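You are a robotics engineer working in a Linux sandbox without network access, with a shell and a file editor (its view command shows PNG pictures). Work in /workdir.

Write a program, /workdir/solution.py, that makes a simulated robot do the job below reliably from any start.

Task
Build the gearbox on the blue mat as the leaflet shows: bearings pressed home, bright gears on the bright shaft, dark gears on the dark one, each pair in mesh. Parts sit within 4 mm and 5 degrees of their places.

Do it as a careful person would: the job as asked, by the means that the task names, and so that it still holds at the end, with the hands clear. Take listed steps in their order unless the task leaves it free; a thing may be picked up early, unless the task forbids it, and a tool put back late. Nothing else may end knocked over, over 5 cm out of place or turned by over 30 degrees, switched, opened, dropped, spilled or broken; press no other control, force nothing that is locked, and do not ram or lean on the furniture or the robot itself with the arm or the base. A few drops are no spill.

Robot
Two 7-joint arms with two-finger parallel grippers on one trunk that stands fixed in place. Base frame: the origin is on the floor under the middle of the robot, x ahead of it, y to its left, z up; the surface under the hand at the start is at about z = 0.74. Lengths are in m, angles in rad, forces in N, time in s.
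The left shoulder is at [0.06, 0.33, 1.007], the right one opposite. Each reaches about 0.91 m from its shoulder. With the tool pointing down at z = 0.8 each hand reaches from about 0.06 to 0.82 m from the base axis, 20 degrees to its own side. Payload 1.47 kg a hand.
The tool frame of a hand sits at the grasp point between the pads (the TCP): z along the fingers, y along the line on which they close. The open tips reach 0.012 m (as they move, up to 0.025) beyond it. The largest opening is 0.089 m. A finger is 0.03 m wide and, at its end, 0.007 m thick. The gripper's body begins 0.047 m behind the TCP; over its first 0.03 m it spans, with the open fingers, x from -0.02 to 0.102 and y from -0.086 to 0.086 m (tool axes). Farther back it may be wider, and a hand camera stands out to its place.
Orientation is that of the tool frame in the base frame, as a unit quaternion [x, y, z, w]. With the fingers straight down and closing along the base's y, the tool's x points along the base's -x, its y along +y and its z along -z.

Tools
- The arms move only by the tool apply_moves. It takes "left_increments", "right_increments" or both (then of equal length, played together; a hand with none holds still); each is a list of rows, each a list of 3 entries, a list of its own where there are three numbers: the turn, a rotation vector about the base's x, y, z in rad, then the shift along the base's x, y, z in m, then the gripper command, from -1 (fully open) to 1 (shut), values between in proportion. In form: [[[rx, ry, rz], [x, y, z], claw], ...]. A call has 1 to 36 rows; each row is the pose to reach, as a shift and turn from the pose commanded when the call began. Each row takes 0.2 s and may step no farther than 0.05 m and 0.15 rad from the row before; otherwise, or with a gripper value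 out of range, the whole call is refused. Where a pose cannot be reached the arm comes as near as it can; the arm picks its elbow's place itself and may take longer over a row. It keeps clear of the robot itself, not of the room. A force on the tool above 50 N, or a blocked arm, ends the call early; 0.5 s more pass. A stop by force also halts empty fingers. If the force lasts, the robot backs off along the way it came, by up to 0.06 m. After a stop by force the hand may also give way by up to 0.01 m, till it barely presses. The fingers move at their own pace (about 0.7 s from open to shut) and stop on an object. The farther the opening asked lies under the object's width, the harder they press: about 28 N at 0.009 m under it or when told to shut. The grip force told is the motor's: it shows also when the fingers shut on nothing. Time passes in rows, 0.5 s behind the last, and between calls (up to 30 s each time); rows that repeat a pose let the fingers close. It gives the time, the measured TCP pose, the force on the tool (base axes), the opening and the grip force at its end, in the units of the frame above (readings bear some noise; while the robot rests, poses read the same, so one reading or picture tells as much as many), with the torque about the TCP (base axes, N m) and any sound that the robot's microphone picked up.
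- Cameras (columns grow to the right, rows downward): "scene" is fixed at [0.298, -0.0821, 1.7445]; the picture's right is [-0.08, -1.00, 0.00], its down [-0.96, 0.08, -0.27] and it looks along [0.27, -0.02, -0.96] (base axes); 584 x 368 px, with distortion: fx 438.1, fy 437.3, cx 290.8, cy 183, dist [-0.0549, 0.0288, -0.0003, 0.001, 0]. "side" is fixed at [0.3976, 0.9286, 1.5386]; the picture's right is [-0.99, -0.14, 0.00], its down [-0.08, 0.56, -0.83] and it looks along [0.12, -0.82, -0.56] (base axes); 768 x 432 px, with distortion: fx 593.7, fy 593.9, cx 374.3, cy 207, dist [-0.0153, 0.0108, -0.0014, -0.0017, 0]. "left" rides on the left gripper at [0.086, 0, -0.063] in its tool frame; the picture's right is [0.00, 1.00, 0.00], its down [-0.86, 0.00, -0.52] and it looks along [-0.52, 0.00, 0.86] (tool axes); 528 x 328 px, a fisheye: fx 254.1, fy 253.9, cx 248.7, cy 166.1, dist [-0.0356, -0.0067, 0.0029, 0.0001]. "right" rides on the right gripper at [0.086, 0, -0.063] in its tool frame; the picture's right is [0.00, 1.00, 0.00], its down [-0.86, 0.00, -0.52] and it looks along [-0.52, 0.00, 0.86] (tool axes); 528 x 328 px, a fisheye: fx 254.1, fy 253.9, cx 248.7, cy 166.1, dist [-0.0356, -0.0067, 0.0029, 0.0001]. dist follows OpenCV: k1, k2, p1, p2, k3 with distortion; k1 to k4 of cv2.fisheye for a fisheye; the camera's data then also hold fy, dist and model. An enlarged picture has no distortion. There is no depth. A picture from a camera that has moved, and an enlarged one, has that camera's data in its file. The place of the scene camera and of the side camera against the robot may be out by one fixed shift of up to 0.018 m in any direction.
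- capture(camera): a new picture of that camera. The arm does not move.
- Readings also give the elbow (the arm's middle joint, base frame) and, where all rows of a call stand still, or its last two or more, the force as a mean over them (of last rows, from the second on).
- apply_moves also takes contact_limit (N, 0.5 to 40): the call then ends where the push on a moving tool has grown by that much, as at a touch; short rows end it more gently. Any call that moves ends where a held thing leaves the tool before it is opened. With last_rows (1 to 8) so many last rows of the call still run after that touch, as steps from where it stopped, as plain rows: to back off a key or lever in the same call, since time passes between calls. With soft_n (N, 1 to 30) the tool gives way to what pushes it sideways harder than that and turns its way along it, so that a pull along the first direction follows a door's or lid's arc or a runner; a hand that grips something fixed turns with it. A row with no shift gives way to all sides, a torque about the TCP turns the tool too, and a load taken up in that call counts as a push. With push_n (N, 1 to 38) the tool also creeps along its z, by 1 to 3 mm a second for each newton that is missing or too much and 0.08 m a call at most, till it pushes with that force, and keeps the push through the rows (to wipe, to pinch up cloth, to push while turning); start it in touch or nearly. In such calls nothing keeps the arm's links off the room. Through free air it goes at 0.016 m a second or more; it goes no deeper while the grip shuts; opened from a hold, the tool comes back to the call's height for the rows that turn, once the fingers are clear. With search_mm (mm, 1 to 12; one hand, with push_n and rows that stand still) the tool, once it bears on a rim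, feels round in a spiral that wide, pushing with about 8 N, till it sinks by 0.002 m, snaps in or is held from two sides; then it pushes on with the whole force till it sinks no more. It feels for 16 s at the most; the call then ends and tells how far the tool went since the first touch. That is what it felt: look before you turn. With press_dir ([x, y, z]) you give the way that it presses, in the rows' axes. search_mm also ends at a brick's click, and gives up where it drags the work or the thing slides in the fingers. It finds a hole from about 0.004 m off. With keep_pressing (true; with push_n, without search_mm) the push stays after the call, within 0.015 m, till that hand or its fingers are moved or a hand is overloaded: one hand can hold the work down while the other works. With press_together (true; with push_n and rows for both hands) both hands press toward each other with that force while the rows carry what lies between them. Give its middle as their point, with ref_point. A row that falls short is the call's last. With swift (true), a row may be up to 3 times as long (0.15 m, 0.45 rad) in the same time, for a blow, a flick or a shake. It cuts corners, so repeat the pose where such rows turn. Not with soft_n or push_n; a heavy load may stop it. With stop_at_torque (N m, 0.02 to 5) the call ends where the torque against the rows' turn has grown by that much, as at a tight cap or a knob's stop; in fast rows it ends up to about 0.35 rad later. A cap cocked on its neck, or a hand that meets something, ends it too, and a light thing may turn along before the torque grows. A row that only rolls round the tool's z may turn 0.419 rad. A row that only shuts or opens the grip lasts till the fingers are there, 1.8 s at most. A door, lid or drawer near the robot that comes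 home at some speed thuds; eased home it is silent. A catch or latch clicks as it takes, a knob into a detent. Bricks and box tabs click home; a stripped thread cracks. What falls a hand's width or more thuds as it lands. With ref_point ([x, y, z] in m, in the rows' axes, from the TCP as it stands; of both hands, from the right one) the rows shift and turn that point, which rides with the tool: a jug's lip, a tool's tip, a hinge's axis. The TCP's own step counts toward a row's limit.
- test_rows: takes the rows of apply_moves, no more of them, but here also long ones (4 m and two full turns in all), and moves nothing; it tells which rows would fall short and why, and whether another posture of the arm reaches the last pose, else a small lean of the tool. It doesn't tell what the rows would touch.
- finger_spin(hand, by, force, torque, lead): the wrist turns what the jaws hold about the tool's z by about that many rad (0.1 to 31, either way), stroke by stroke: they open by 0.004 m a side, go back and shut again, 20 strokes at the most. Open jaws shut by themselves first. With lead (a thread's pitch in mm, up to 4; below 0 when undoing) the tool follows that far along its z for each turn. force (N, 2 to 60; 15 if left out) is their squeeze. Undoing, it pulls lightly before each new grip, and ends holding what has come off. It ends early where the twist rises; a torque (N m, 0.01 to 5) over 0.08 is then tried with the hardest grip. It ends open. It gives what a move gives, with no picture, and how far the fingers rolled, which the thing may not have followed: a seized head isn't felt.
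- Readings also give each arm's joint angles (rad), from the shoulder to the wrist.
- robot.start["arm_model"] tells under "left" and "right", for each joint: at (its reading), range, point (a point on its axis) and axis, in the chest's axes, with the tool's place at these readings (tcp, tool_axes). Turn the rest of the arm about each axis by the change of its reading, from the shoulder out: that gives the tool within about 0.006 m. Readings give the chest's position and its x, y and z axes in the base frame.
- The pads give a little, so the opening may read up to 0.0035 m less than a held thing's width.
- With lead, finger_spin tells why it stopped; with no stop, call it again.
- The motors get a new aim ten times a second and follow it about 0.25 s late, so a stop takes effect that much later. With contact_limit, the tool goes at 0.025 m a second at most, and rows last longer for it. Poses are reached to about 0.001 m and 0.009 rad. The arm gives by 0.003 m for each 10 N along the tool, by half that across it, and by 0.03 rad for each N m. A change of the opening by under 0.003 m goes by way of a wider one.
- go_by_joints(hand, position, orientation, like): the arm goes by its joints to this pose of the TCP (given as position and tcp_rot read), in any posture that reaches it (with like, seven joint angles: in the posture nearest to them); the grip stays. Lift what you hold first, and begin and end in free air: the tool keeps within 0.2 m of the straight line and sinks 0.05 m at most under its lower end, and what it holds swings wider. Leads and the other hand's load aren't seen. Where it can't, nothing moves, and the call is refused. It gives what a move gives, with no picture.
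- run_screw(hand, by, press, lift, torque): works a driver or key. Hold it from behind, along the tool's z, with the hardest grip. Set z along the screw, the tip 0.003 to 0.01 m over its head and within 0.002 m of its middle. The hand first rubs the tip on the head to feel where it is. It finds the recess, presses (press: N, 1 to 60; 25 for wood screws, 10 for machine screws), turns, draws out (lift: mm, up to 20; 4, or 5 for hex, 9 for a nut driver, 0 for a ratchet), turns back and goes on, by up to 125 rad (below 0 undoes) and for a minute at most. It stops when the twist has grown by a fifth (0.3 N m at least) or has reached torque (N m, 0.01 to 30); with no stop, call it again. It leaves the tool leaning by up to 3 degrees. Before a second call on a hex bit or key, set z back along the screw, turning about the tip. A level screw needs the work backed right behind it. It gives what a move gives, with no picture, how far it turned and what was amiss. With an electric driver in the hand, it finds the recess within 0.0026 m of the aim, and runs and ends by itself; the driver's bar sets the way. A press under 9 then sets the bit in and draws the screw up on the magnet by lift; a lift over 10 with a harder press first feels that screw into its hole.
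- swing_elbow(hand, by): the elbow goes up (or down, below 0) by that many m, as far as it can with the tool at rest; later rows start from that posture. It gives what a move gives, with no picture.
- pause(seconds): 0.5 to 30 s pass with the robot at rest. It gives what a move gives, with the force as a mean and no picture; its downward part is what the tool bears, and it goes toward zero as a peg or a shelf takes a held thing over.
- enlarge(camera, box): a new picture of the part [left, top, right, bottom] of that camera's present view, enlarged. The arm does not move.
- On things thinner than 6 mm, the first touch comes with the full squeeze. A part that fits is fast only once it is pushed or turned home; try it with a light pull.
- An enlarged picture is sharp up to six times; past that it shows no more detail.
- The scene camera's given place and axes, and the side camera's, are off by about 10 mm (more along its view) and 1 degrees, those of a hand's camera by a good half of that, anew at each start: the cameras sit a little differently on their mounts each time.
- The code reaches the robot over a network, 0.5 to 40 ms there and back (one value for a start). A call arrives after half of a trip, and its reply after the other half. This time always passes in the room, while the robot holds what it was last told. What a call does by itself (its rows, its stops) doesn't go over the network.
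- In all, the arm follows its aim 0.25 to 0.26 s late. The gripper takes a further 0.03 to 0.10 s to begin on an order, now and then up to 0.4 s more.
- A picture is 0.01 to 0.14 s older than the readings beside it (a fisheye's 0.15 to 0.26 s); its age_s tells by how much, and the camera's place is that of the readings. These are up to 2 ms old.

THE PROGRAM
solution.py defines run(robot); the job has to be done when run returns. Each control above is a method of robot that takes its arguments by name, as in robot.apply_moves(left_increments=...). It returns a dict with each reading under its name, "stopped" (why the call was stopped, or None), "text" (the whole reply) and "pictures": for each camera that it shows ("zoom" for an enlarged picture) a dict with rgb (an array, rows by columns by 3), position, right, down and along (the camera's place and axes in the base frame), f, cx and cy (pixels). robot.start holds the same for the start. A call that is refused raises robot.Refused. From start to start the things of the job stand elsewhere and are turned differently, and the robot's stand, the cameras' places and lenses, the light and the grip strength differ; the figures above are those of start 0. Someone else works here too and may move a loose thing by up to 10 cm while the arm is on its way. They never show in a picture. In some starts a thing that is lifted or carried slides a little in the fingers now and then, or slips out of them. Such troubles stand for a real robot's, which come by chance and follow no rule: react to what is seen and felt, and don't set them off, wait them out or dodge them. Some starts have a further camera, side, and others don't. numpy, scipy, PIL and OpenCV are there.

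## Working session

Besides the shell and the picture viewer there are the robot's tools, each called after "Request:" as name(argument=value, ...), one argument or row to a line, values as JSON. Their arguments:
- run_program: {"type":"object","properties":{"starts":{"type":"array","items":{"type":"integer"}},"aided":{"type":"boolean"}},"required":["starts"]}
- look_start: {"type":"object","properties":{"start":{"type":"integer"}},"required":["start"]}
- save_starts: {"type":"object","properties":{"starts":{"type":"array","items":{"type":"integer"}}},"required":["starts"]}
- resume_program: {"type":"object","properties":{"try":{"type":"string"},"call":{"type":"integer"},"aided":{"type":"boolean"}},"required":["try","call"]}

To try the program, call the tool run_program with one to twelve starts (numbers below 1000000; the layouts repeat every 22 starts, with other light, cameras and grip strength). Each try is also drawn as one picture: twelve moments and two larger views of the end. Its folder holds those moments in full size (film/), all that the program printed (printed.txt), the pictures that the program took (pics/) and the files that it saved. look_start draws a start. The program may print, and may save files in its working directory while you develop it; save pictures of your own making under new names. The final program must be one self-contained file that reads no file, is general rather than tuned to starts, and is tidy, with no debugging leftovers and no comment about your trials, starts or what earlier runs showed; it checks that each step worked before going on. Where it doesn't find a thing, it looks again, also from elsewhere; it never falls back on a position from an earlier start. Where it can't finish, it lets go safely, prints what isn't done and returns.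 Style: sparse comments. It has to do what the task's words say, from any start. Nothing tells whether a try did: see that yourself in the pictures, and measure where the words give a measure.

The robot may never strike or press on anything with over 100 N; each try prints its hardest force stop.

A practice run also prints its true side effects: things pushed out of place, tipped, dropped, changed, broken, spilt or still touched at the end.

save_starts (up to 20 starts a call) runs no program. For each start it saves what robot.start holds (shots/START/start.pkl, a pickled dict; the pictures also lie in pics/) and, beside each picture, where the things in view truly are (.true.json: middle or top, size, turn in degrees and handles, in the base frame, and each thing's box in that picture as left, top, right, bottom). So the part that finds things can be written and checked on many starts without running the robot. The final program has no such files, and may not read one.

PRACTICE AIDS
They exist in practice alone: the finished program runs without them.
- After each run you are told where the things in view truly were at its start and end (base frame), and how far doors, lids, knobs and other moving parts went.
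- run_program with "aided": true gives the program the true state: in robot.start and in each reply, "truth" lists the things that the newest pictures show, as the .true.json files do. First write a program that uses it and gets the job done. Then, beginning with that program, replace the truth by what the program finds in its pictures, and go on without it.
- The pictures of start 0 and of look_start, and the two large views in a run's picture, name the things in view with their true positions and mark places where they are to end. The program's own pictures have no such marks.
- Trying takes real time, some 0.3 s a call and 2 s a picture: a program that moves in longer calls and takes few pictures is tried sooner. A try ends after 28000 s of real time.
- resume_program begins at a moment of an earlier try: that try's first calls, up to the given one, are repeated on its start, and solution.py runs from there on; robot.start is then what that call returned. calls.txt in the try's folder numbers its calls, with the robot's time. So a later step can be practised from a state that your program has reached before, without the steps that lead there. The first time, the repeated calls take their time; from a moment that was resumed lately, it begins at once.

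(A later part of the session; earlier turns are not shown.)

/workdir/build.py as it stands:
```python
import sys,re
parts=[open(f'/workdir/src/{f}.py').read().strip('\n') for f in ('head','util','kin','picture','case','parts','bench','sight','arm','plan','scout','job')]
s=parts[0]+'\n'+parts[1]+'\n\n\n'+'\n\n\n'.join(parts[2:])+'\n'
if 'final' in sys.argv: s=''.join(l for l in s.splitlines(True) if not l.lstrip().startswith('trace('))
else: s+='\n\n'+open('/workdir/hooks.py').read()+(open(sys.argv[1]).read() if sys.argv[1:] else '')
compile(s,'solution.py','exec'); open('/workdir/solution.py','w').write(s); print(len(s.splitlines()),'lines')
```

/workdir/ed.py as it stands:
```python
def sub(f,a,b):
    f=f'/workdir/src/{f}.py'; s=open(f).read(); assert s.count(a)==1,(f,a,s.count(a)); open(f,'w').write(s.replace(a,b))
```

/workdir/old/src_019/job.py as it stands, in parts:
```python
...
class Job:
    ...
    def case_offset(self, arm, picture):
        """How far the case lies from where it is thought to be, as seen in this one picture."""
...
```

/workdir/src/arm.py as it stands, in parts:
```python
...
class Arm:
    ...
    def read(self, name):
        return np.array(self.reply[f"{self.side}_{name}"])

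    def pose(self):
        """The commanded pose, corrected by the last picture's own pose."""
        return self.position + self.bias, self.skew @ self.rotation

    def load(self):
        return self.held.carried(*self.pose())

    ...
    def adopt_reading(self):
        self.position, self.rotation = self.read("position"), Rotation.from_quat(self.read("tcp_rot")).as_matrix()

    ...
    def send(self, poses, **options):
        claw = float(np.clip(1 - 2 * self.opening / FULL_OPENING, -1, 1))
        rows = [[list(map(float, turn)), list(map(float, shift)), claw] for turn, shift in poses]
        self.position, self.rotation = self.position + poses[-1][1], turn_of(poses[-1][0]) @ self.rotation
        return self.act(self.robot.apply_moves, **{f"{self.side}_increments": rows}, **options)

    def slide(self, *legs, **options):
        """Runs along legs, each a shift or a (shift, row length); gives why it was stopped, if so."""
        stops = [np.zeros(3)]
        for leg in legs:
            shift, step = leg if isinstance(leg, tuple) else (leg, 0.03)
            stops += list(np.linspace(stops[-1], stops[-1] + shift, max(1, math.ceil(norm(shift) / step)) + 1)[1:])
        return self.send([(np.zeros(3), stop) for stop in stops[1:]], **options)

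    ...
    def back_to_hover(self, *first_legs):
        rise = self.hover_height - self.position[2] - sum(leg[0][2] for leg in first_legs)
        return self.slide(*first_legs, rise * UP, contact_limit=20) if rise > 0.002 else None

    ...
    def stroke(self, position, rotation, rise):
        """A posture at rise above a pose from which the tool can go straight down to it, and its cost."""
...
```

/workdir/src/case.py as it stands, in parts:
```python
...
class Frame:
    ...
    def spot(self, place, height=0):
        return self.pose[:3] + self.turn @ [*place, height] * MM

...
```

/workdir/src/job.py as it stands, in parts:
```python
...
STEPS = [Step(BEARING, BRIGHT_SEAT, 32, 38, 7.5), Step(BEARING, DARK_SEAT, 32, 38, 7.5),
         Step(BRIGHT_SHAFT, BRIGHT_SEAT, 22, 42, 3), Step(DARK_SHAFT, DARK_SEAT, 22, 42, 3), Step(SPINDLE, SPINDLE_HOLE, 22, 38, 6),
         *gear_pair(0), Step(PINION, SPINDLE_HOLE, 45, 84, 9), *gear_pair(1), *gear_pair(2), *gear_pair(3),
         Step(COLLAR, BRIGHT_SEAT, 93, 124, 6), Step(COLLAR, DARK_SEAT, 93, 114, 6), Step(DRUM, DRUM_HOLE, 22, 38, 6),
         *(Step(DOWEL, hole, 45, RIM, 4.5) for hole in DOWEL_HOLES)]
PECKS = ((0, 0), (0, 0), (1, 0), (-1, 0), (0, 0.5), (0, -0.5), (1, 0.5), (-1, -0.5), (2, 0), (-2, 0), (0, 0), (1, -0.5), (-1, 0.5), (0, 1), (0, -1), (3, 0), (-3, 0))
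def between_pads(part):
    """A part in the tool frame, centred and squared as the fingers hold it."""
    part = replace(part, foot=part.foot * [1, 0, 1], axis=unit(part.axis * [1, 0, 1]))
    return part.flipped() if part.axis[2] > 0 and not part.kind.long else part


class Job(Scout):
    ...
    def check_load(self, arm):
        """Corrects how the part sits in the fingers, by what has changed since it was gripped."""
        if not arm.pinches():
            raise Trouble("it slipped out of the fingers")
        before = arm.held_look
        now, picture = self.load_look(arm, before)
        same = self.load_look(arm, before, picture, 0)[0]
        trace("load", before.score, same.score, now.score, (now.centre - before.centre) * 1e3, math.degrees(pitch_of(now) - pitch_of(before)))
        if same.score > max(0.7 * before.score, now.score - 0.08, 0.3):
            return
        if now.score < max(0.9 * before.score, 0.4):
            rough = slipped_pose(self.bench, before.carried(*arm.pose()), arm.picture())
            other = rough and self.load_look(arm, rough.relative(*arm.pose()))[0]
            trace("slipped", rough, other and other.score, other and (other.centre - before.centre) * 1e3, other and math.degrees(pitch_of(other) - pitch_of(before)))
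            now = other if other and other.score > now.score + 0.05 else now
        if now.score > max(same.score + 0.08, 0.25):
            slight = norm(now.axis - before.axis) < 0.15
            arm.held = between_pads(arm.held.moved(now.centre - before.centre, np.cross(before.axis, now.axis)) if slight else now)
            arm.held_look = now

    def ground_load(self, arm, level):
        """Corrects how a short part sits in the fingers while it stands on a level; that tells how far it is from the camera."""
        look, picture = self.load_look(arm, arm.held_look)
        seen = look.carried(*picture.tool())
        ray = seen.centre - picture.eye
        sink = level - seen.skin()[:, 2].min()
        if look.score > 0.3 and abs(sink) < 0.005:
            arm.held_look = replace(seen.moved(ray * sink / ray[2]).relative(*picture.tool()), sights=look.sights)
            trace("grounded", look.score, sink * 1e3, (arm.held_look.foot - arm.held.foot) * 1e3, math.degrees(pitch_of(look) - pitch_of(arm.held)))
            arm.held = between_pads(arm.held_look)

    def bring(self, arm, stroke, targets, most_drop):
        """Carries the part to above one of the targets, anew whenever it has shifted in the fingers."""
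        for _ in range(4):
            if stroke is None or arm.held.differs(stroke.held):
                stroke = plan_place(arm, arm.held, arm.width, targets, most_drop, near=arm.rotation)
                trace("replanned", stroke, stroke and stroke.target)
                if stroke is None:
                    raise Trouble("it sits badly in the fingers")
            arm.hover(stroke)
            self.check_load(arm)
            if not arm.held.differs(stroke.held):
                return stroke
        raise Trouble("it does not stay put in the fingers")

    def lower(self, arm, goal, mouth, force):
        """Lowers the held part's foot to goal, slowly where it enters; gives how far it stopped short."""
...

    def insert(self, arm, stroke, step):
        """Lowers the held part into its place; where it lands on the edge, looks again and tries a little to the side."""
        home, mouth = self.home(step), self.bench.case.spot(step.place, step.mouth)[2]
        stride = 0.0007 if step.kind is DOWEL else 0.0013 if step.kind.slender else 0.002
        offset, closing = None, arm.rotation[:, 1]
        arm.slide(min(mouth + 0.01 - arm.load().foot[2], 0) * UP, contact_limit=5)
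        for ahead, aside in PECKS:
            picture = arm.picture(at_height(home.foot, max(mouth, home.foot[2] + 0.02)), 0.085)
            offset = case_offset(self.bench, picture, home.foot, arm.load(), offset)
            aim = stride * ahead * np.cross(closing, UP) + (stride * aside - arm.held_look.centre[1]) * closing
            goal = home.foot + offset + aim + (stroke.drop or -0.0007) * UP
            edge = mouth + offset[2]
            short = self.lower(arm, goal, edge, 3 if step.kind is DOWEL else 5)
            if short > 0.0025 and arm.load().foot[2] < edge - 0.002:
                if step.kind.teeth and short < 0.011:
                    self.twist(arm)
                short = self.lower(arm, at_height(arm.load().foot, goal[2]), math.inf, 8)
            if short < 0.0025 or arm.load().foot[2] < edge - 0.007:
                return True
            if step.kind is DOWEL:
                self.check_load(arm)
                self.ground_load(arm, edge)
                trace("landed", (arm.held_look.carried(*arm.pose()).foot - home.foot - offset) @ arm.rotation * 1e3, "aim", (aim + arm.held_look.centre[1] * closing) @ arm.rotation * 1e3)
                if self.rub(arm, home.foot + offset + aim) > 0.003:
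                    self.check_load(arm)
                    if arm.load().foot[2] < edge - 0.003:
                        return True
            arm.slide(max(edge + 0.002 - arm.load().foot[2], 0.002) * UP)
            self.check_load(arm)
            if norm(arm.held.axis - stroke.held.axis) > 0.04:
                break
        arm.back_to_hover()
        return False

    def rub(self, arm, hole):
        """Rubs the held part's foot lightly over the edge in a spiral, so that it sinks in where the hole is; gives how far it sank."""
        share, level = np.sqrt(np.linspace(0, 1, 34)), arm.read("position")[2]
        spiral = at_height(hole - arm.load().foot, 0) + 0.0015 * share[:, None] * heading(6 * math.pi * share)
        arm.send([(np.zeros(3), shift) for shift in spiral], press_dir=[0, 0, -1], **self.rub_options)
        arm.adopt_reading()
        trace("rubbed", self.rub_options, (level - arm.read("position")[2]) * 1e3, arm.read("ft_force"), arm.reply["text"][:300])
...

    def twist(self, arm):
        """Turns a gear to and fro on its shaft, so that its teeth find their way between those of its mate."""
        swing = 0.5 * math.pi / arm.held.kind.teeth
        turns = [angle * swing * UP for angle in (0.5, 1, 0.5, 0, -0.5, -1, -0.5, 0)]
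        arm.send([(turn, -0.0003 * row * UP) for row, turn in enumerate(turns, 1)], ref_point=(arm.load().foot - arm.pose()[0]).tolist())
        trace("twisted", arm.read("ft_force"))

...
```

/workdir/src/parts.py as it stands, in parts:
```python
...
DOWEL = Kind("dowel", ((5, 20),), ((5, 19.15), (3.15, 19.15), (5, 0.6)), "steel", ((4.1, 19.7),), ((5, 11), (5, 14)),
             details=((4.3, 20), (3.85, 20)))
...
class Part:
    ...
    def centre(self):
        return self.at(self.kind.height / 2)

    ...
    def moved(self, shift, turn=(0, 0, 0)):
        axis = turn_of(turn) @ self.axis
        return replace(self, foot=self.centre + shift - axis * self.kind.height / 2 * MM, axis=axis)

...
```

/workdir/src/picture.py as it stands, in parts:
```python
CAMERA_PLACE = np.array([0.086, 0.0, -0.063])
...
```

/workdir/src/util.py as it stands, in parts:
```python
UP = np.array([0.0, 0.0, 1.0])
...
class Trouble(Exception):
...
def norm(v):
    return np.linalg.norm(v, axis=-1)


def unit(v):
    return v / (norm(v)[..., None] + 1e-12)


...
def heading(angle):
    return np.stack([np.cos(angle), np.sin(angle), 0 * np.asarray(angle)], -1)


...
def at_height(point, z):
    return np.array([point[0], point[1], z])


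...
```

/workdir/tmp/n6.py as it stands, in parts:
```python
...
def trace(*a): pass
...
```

```bash
cd /workdir && python - <<'E'
import re
from ed import sub
s=open('src/job.py').read()
a=s.index('    def ground_load('); b=s.index('    def bring(')
s=s[:a]+s[b:]
a=s.index('    def insert('); b=s.index('    def twist(')
s=s[:a]+'''    def insert(self, arm, stroke, step):
        """Lowers the held part into its place; where it lands on the edge, looks again and tries a little to the side."""
        home, mouth = self.home(step), self.bench.case.spot(step.place, step.mouth)[2]
        stride = 0.0013 if step.kind.long else 0.002
        offset, closing = None, arm.rotation[:, 1]
        arm.slide(min(mouth + 0.01 - arm.load().foot[2], 0) * UP, contact_limit=5)
        for ahead, aside in PECKS:
            picture = arm.picture(at_height(home.foot, max(mouth, home.foot[2] + 0.02)), 0.085)
            offset = case_offset(self.bench, picture, home.foot, arm.load(), offset)
            aim = stride * ahead * np.cross(closing, UP) + (stride * aside - arm.held_look.centre[1]) * closing
            goal = home.foot + offset + aim + (stroke.drop or -0.0007) * UP
            edge = mouth + offset[2]
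            short = self.lower(arm, goal, edge, 3 if step.kind is DOWEL else 5)
            if short > 0.0025 and step.kind is DOWEL:
                if self.rub(arm, goal) > 0.003 or goal[2] + short < edge - 0.005:
                    return True
            elif short > 0.0025 and goal[2] + short < edge - 0.002:
                if step.kind.teeth and short < 0.011:
                    self.twist(arm)
                short = self.lower(arm, at_height(arm.load().foot, goal[2]), math.inf, 8)
            if short < 0.0025 or goal[2] + short < edge - 0.007:
                return True
            arm.slide(max(edge + 0.002 - arm.load().foot[2], 0.003) * UP)
            self.check_load(arm)
            if norm(arm.held.axis - stroke.held.axis) > 0.04:
                break
        arm.back_to_hover()
        return False

    def rub(self, arm, middle):
        """Rubs the held part's foot lightly over the edge in a spiral, so that it finds the hole; gives how far it sank."""
        self.check_load(arm)
        share, level = np.sqrt(np.linspace(0, 1, 36)), arm.read("position")[2]
        spiral = at_height(middle - arm.load().foot, 0) + 0.0017 * share[:, None] * heading(6 * math.pi * share)
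        arm.send([(np.zeros(3), shift) for shift in spiral], push_n=3, press_dir=[0, 0, -1])
        arm.adopt_reading()
        trace("rubbed", (level - arm.read("position")[2]) * 1e3, arm.read("ft_force"))
        return level - arm.read("position")[2]

'''+s[b:]
open('src/job.py','w').write(s)
sub('job','''            raise Trouble("it slipped out of the fingers")
        return arm.load().foot[2] - goal[2]
''','''            raise Trouble("it slipped out of the fingers")
        give = arm.read("position")[2] - arm.pose()[0][2]
        return arm.load().foot[2] - goal[2] + max(give - 0.002, 0)
''')
sub('job','''            slight = norm(now.axis - before.axis) < 0.15
            arm.held = between_pads(arm.held.moved(now.centre - before.centre, np.cross(before.axis, now.axis)) if slight else now)
            arm.held_look = now
''','''            shift, turn = now.centre - before.centre, np.cross(before.axis, now.axis)
            if now.kind is DOWEL:  # too small to show its distance and its lean well, so taken to slide straight down
                up, across = UP @ arm.rotation, unit(np.cross(before.centre - CAMERA_PLACE, [0, 1, 0]))
                shift, turn = up * (shift @ across) * (up @ across) / ((up @ across) ** 2 + 0.05), np.zeros(3)
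            arm.held = between_pads(arm.held.moved(shift, turn) if norm(now.axis - before.axis) < 0.15 else now)
            arm.held_look = now
''')
E
cat > tmp/x_rub.py <<'E'
STEPS[:]=STEPS[-2:]
_ins=Job.insert; _rng=np.random.default_rng()
def _insert(s,arm,stroke,step):
    for k in range(3):
        trace('TRIAL',k)
        ok=_ins(s,arm,stroke,step)
        if not ok or k==2: return ok
        home=s.home(step); s.check_load(arm)
        trace('INSIDE',(arm.load().foot-home.foot)*1e3)
        arm.slide((0.012*UP,0.002),0.02*UP); d=_rng.normal(size=3)*0.005*[1,1,0]; arm.slide(d); s.check_load(arm)
        if norm(arm.held.axis-stroke.held.axis)>0.04: trace('TILTED'); return False
Job.insert=_insert
E
python build.py tmp/x_rub.py; grep -n "def moved" -A8 src/parts.py
```

```text
2377 lines
107:    def moved(self, shift, turn=(0, 0, 0)):
108-        axis = turn_of(turn) @ self.axis
109-        return replace(self, foot=self.centre + shift - axis * self.kind.height / 2 * MM, axis=axis)
110-
111-    def carried(self, position, rotation):
112-        return Part(self.kind, position + rotation @ self.foot, rotation @ self.axis)
113-
114-    def relative(self, position, rotation):
115-        return Part(self.kind, (self.foot - position) @ rotation, self.axis @ rotation)
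```

Request:
run_program(
  starts=[20,21,3,106,11],
  aided=true,
)

```text
start 20: the program ran to its end; ended at 335 s after 164 calls; force stops 0; side effects: none; picture: runs/036_start20/film.png
truly, at the start (base frame, m): long bright shaft middle [0.715, -0.313, 0.796], turned -90.0 degrees; dark shaft middle [0.715, -0.359, 0.791], turned -90.0 degrees; short yellow-plated spindle middle [0.607, -0.302, 0.771], turned 54.0 degrees; shift drum middle [0.544, -0.327, 0.782], turned 121.0 degrees; bronze thrust collar middle [0.337, -0.299, 0.744], turned -158.0 degrees; hollow dowel middle [0.606, -0.251, 0.75], turned -90.0 degrees; bronze thrust collar middle [0.886, -0.412, 0.744], turned 14.0 degrees; hollow dowel middle [0.752, -0.488, 0.75], turned -145.0 degrees; bright red-ringed gear middle [0.73, 0.194, 0.746], turned -117.0 degrees; dark red-ringed gear middle [0.46, 0.066, 0.746], turned 23.0 degrees; bright yellow-ringed gear middle [0.794, 0.198, 0.746], turned -144.0 degrees; dark yellow-ringed gear middle [0.5, -0.133, 0.746], turned -117.0 degrees; bright green-ringed gear middle [0.539, 0.183, 0.746], turned 56.0 degrees; dark green-ringed gear middle [0.617, 0.116, 0.746], turned -151.0 degrees; bright blue-ringed gear middle [0.552, 0.016, 0.746], turned -123.0 degrees; dark blue-ringed gear middle [0.667, 0.041, 0.746], turned -111.0 degrees
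truly, at the end (base frame, m): long bright shaft middle [0.715, -0.312, 0.796], turned -90.0 degrees; dark shaft middle [0.715, -0.358, 0.791], turned -90.0 degrees; short yellow-plated spindle middle [0.607, -0.302, 0.771], turned 54.0 degrees; shift drum middle [0.544, -0.327, 0.782], turned 121.0 degrees; bronze thrust collar middle [0.337, -0.299, 0.744], turned -158.0 degrees; hollow dowel middle [0.563, -0.106, 0.795], turned -91.0 degrees; bronze thrust collar middle [0.886, -0.412, 0.744], turned 14.0 degrees; hollow dowel middle [0.659, -0.23, 0.795], turned 147.0 degrees; bright red-ringed gear middle [0.73, 0.194, 0.746], turned -117.0 degrees; dark red-ringed gear middle [0.46, 0.066, 0.746], turned 23.0 degrees; bright yellow-ringed gear middle [0.794, 0.198, 0.746], turned -144.0 degrees; dark yellow-ringed gear middle [0.5, -0.133, 0.746], turned -117.0 degrees; bright green-ringed gear middle [0.539, 0.183, 0.746], turned 56.0 degrees; dark green-ringed gear middle [0.617, 0.116, 0.746], turned -151.0 degrees; bright blue-ringed gear middle [0.552, 0.016, 0.746], turned -123.0 degrees; dark blue-ringed gear middle [0.667, 0.041, 0.746], turned -111.0 degrees
The gearbox is built.

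start 21: the program ran to its end; ended at 229 s after 125 calls; force stops 0; side effects: none; picture: runs/036_start21/film.png
truly, at the start (base frame, m): long bright shaft middle [0.715, -0.313, 0.796], turned -90.0 degrees; dark shaft middle [0.715, -0.359, 0.791], turned -90.0 degrees; short yellow-plated spindle middle [0.827, -0.38, 0.771], turned 12.0 degrees; shift drum middle [0.546, -0.332, 0.782], turned -81.0 degrees; bronze thrust collar middle [0.708, -0.245, 0.744], turned -151.0 degrees; hollow dowel middle [0.886, -0.421, 0.75], turned 95.0 degrees; bronze thrust collar middle [0.48, -0.399, 0.744], turned 143.0 degrees; hollow dowel middle [0.823, -0.437, 0.75], turned -47.0 degrees; bright red-ringed gear middle [0.636, 0.051, 0.746], turned -80.0 degrees; dark red-ringed gear middle [0.525, 0.195, 0.746], turned -90.0 degrees; bright yellow-ringed gear middle [0.446, 0.025, 0.746], turned 167.0 degrees; dark yellow-ringed gear middle [0.542, 0.044, 0.746], turned 87.0 degrees; bright green-ringed gear middle [0.319, 0.156, 0.746], turned -145.0 degrees; dark green-ringed gear middle [0.632, 0.112, 0.746], turned -100.0 degrees; bright blue-ringed gear middle [0.448, -0.234, 0.746], turned -107.0 degrees; dark blue-ringed gear middle [0.713, 0.077, 0.746], turned 136.0 degrees
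truly, at the end (base frame, m): long bright shaft middle [0.715, -0.313, 0.796], turned -90.0 degrees; dark shaft middle [0.715, -0.359, 0.791], turned -90.0 degrees; short yellow-plated spindle middle [0.827, -0.38, 0.771], turned 12.0 degrees; shift drum middle [0.546, -0.332, 0.782], turned -81.0 degrees; bronze thrust collar middle [0.708, -0.245, 0.744], turned -151.0 degrees; hollow dowel middle [0.659, -0.23, 0.795], turned 126.0 degrees; bronze thrust collar middle [0.48, -0.399, 0.744], turned 143.0 degrees; hollow dowel middle [0.563, -0.106, 0.795], turned 6.0 degrees; bright red-ringed gear middle [0.636, 0.051, 0.746], turned -80.0 degrees; dark red-ringed gear middle [0.525, 0.195, 0.746], turned -90.0 degrees; bright yellow-ringed gear middle [0.446, 0.025, 0.746], turned 167.0 degrees; dark yellow-ringed gear middle [0.542, 0.044, 0.746], turned 87.0 degrees; bright green-ringed gear middle [0.319, 0.156, 0.746], turned -145.0 degrees; dark green-ringed gear middle [0.632, 0.112, 0.746], turned -100.0 degrees; bright blue-ringed gear middle [0.448, -0.234, 0.746], turned -107.0 degrees; dark blue-ringed gear middle [0.713, 0.077, 0.746], turned 136.0 degrees
The gearbox is built.

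start 3: the program ran to its end; ended at 237 s after 132 calls; force stops 0; side effects: none; picture: runs/036_start3/film.png
truly, at the start (base frame, m): long bright shaft middle [0.773, -0.248, 0.796], turned -90.0 degrees; dark shaft middle [0.773, -0.294, 0.791], turned -90.0 degrees; short yellow-plated spindle middle [0.514, -0.39, 0.771], turned 167.0 degrees; shift drum middle [0.643, -0.4, 0.782], turned -4.0 degrees; bronze thrust collar middle [0.59, -0.252, 0.744], turned 116.0 degrees; hollow dowel middle [0.667, -0.341, 0.75], turned 138.0 degrees; bronze thrust collar middle [0.662, -0.246, 0.744], turned 9.0 degrees; hollow dowel middle [0.386, -0.158, 0.75], turned 178.0 degrees; bright red-ringed gear middle [0.726, 0.134, 0.746], turned -52.0 degrees; dark red-ringed gear middle [0.491, 0.171, 0.746], turned -8.0 degrees; bright yellow-ringed gear middle [0.758, 0.06, 0.746], turned 104.0 degrees; dark yellow-ringed gear middle [0.874, 0.205, 0.746], turned -7.0 degrees; bright green-ringed gear middle [0.618, 0.167, 0.746], turned 171.0 degrees; dark green-ringed gear middle [0.573, 0.083, 0.746], turned -154.0 degrees; bright blue-ringed gear middle [0.486, -0.136, 0.746], turned 33.0 degrees; dark blue-ringed gear middle [0.653, 0.079, 0.746], turned -32.0 degrees
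truly, at the end (base frame, m): long bright shaft middle [0.773, -0.248, 0.796], turned -90.0 degrees; dark shaft middle [0.773, -0.294, 0.791], turned -90.0 degrees; short yellow-plated spindle middle [0.514, -0.39, 0.771], turned 167.0 degrees; shift drum middle [0.643, -0.4, 0.782], turned -4.0 degrees; bronze thrust collar middle [0.59, -0.252, 0.744], turned 116.0 degrees; hollow dowel middle [0.613, -0.056, 0.795], turned 138.0 degrees; bronze thrust collar middle [0.662, -0.246, 0.744], turned 9.0 degrees; hollow dowel middle [0.709, -0.18, 0.795], turned 178.0 degrees; bright red-ringed gear middle [0.726, 0.134, 0.746], turned -52.0 degrees; dark red-ringed gear middle [0.491, 0.171, 0.746], turned -8.0 degrees; bright yellow-ringed gear middle [0.758, 0.06, 0.746], turned 104.0 degrees; dark yellow-ringed gear middle [0.874, 0.205, 0.746], turned -7.0 degrees; bright green-ringed gear middle [0.618, 0.167, 0.746], turned 171.0 degrees; dark green-ringed gear middle [0.573, 0.083, 0.746], turned -154.0 degrees; bright blue-ringed gear middle [0.486, -0.136, 0.746], turned 33.0 degrees; dark blue-ringed gear middle [0.653, 0.079, 0.746], turned -32.0 degrees
The gearbox is built.

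start 106: the program ran to its end; ended at 331 s after 171 calls; force stops 0; side effects: none; picture: runs/036_start106/film.png
truly, at the start (base frame, m): long bright shaft middle [0.728, -0.301, 0.796], turned -89.0 degrees; dark shaft middle [0.729, -0.347, 0.791], turned -89.0 degrees; short yellow-plated spindle middle [0.554, -0.332, 0.771], turned -78.0 degrees; shift drum middle [0.574, -0.404, 0.782], turned -45.0 degrees; bronze thrust collar middle [0.5, -0.365, 0.744], turned -120.0 degrees; hollow dowel middle [0.661, -0.099, 0.75], turned -98.0 degrees; bronze thrust collar middle [0.52, -0.421, 0.744], turned 71.0 degrees; hollow dowel middle [0.698, -0.237, 0.75], turned 57.0 degrees; bright red-ringed gear middle [0.482, -0.199, 0.746], turned 139.0 degrees; dark red-ringed gear middle [0.56, 0.226, 0.746], turned 4.0 degrees; bright yellow-ringed gear middle [0.719, -0.174, 0.746], turned -91.0 degrees; dark yellow-ringed gear middle [0.426, -0.106, 0.746], turned 25.0 degrees; bright green-ringed gear middle [0.745, 0.166, 0.746], turned 179.0 degrees; dark green-ringed gear middle [0.592, -0.271, 0.746], turned 52.0 degrees; bright blue-ringed gear middle [0.556, 0.06, 0.746], turned -53.0 degrees; dark blue-ringed gear middle [0.715, 0.014, 0.746], turned 45.0 degrees
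truly, at the end (base frame, m): long bright shaft middle [0.728, -0.301, 0.796], turned -89.0 degrees; dark shaft middle [0.729, -0.347, 0.791], turned -89.0 degrees; short yellow-plated spindle middle [0.554, -0.332, 0.771], turned -78.0 degrees; shift drum middle [0.574, -0.404, 0.782], turned -45.0 degrees; bronze thrust collar middle [0.5, -0.365, 0.744], turned -120.0 degrees; hollow dowel middle [0.563, -0.106, 0.795], turned -160.0 degrees; bronze thrust collar middle [0.52, -0.421, 0.744], turned 71.0 degrees; hollow dowel middle [0.659, -0.23, 0.795], turned 57.0 degrees; bright red-ringed gear middle [0.482, -0.199, 0.746], turned 139.0 degrees; dark red-ringed gear middle [0.56, 0.226, 0.746], turned 4.0 degrees; bright yellow-ringed gear middle [0.719, -0.174, 0.746], turned -91.0 degrees; dark yellow-ringed gear middle [0.426, -0.106, 0.746], turned 25.0 degrees; bright green-ringed gear middle [0.745, 0.166, 0.746], turned 179.0 degrees; dark green-ringed gear middle [0.592, -0.271, 0.746], turned 52.0 degrees; bright blue-ringed gear middle [0.556, 0.06, 0.746], turned -53.0 degrees; dark blue-ringed gear middle [0.715, 0.014, 0.746], turned 45.0 degrees
The gearbox is built.

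start 11: the program ran to its end; ended at 240 s after 119 calls; force stops 0; side effects: none; picture: runs/036_start11/film.png
truly, at the start (base frame, m): long bright shaft middle [0.733, -0.225, 0.796], turned -88.0 degrees; dark shaft middle [0.735, -0.271, 0.791], turned -88.0 degrees; short yellow-plated spindle middle [0.739, -0.129, 0.771], turned -149.0 degrees; shift drum middle [0.548, -0.316, 0.782], turned -146.0 degrees; bronze thrust collar middle [0.512, -0.204, 0.744], turned -87.0 degrees; hollow dowel middle [0.546, -0.412, 0.75], turned 95.0 degrees; bronze thrust collar middle [0.607, -0.358, 0.744], turned 13.0 degrees; hollow dowel middle [0.507, -0.157, 0.75], turned -167.0 degrees; bright red-ringed gear middle [0.519, -0.077, 0.746], turned 156.0 degrees; dark red-ringed gear middle [0.406, 0.065, 0.746], turned -20.0 degrees; bright yellow-ringed gear middle [0.777, 0.267, 0.746], turned 22.0 degrees; dark yellow-ringed gear middle [0.499, 0.061, 0.746], turned -129.0 degrees; bright green-ringed gear middle [0.683, 0.108, 0.746], turned 36.0 degrees; dark green-ringed gear middle [0.452, 0.279, 0.746], turned 150.0 degrees; bright blue-ringed gear middle [0.43, -0.034, 0.746], turned -127.0 degrees; dark blue-ringed gear middle [0.608, 0.078, 0.746], turned -1.0 degrees
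truly, at the end (base frame, m): long bright shaft middle [0.733, -0.225, 0.796], turned -88.0 degrees; dark shaft middle [0.735, -0.271, 0.791], turned -88.0 degrees; short yellow-plated spindle middle [0.739, -0.129, 0.771], turned -149.0 degrees; shift drum middle [0.548, -0.316, 0.782], turned -146.0 degrees; bronze thrust collar middle [0.512, -0.204, 0.744], turned -87.0 degrees; hollow dowel middle [0.659, -0.18, 0.795], turned 95.0 degrees; bronze thrust collar middle [0.607, -0.358, 0.744], turned 13.0 degrees; hollow dowel middle [0.563, -0.056, 0.795], turned -169.0 degrees; bright red-ringed gear middle [0.519, -0.077, 0.746], turned 156.0 degrees; dark red-ringed gear middle [0.406, 0.065, 0.746], turned -20.0 degrees; bright yellow-ringed gear middle [0.777, 0.267, 0.746], turned 22.0 degrees; dark yellow-ringed gear middle [0.499, 0.061, 0.746], turned -129.0 degrees; bright green-ringed gear middle [0.683, 0.108, 0.746], turned 36.0 degrees; dark green-ringed gear middle [0.452, 0.279, 0.746], turned 150.0 degrees; bright blue-ringed gear middle [0.43, -0.034, 0.746], turned -127.0 degrees; dark blue-ringed gear middle [0.608, 0.078, 0.746], turned -1.0 degrees
The gearbox is built.
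```

```bash
cd /workdir && for s in 20 21 3 106 11; do echo == $s; grep -E "TRIAL|rubbed|TILTED|PRINT|dragged|lowered" runs/036_start$s/log.txt | awk '{ if ($4=="lowered") printf "L(%s %s) ", $5,$6; else if ($4=="rubbed") printf "R%s ",$5; else if ($4=="TRIAL") printf "| "; else printf "%s ",$4 } END {print ""}'; done
```

```text
== 20
| L(False 0.00) | L(True 7.44) R8.80 | L(True 5.05) R9.30 | L(True 8.62) R0.30 L(True 8.61) R0.00 L(False 0.00) | L(True 8.91) R0.40 L(True 9.51) R5.70 | L(True 9.90) R0.20 L(True 9.39) R-0.50 L(True 8.35) R9.10 PRINT 
== 21
| L(True 9.57) R8.90 | L(True 8.66) R9.00 | L(True 6.88) R7.00 | L(True 8.38) R8.40 | L(True 9.31) R9.10 | L(True 9.57) R9.20 PRINT 
== 3
| L(False 0.00) | L(True 8.36) R8.90 | L(True 7.09) R9.10 | L(True 8.66) R8.90 | L(True 7.25) R0.00 L(False 0.00) | L(True 6.71) R9.10 PRINT 
== 106
dragged dragged dragged | L(True 9.17) R9.00 | L(True 9.34) R0.30 L(True 9.26) R0.00 L(True 8.88) R0.20 L(True 9.46) R8.90 | L(True 9.71) R0.40 L(True 9.64) R0.10 L(True 10.84) R0.60 L(False 0.00) | L(True 9.13) R9.10 | L(True 7.89) R9.20 | L(True -0.09) PRINT 
== 11
| L(True 9.83) R8.80 | L(True 9.26) R9.00 | L(True 8.43) R8.90 | L(True 8.48) R7.10 | L(True 8.30) R8.90 | L(True 7.06) R8.90 PRINT 
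```

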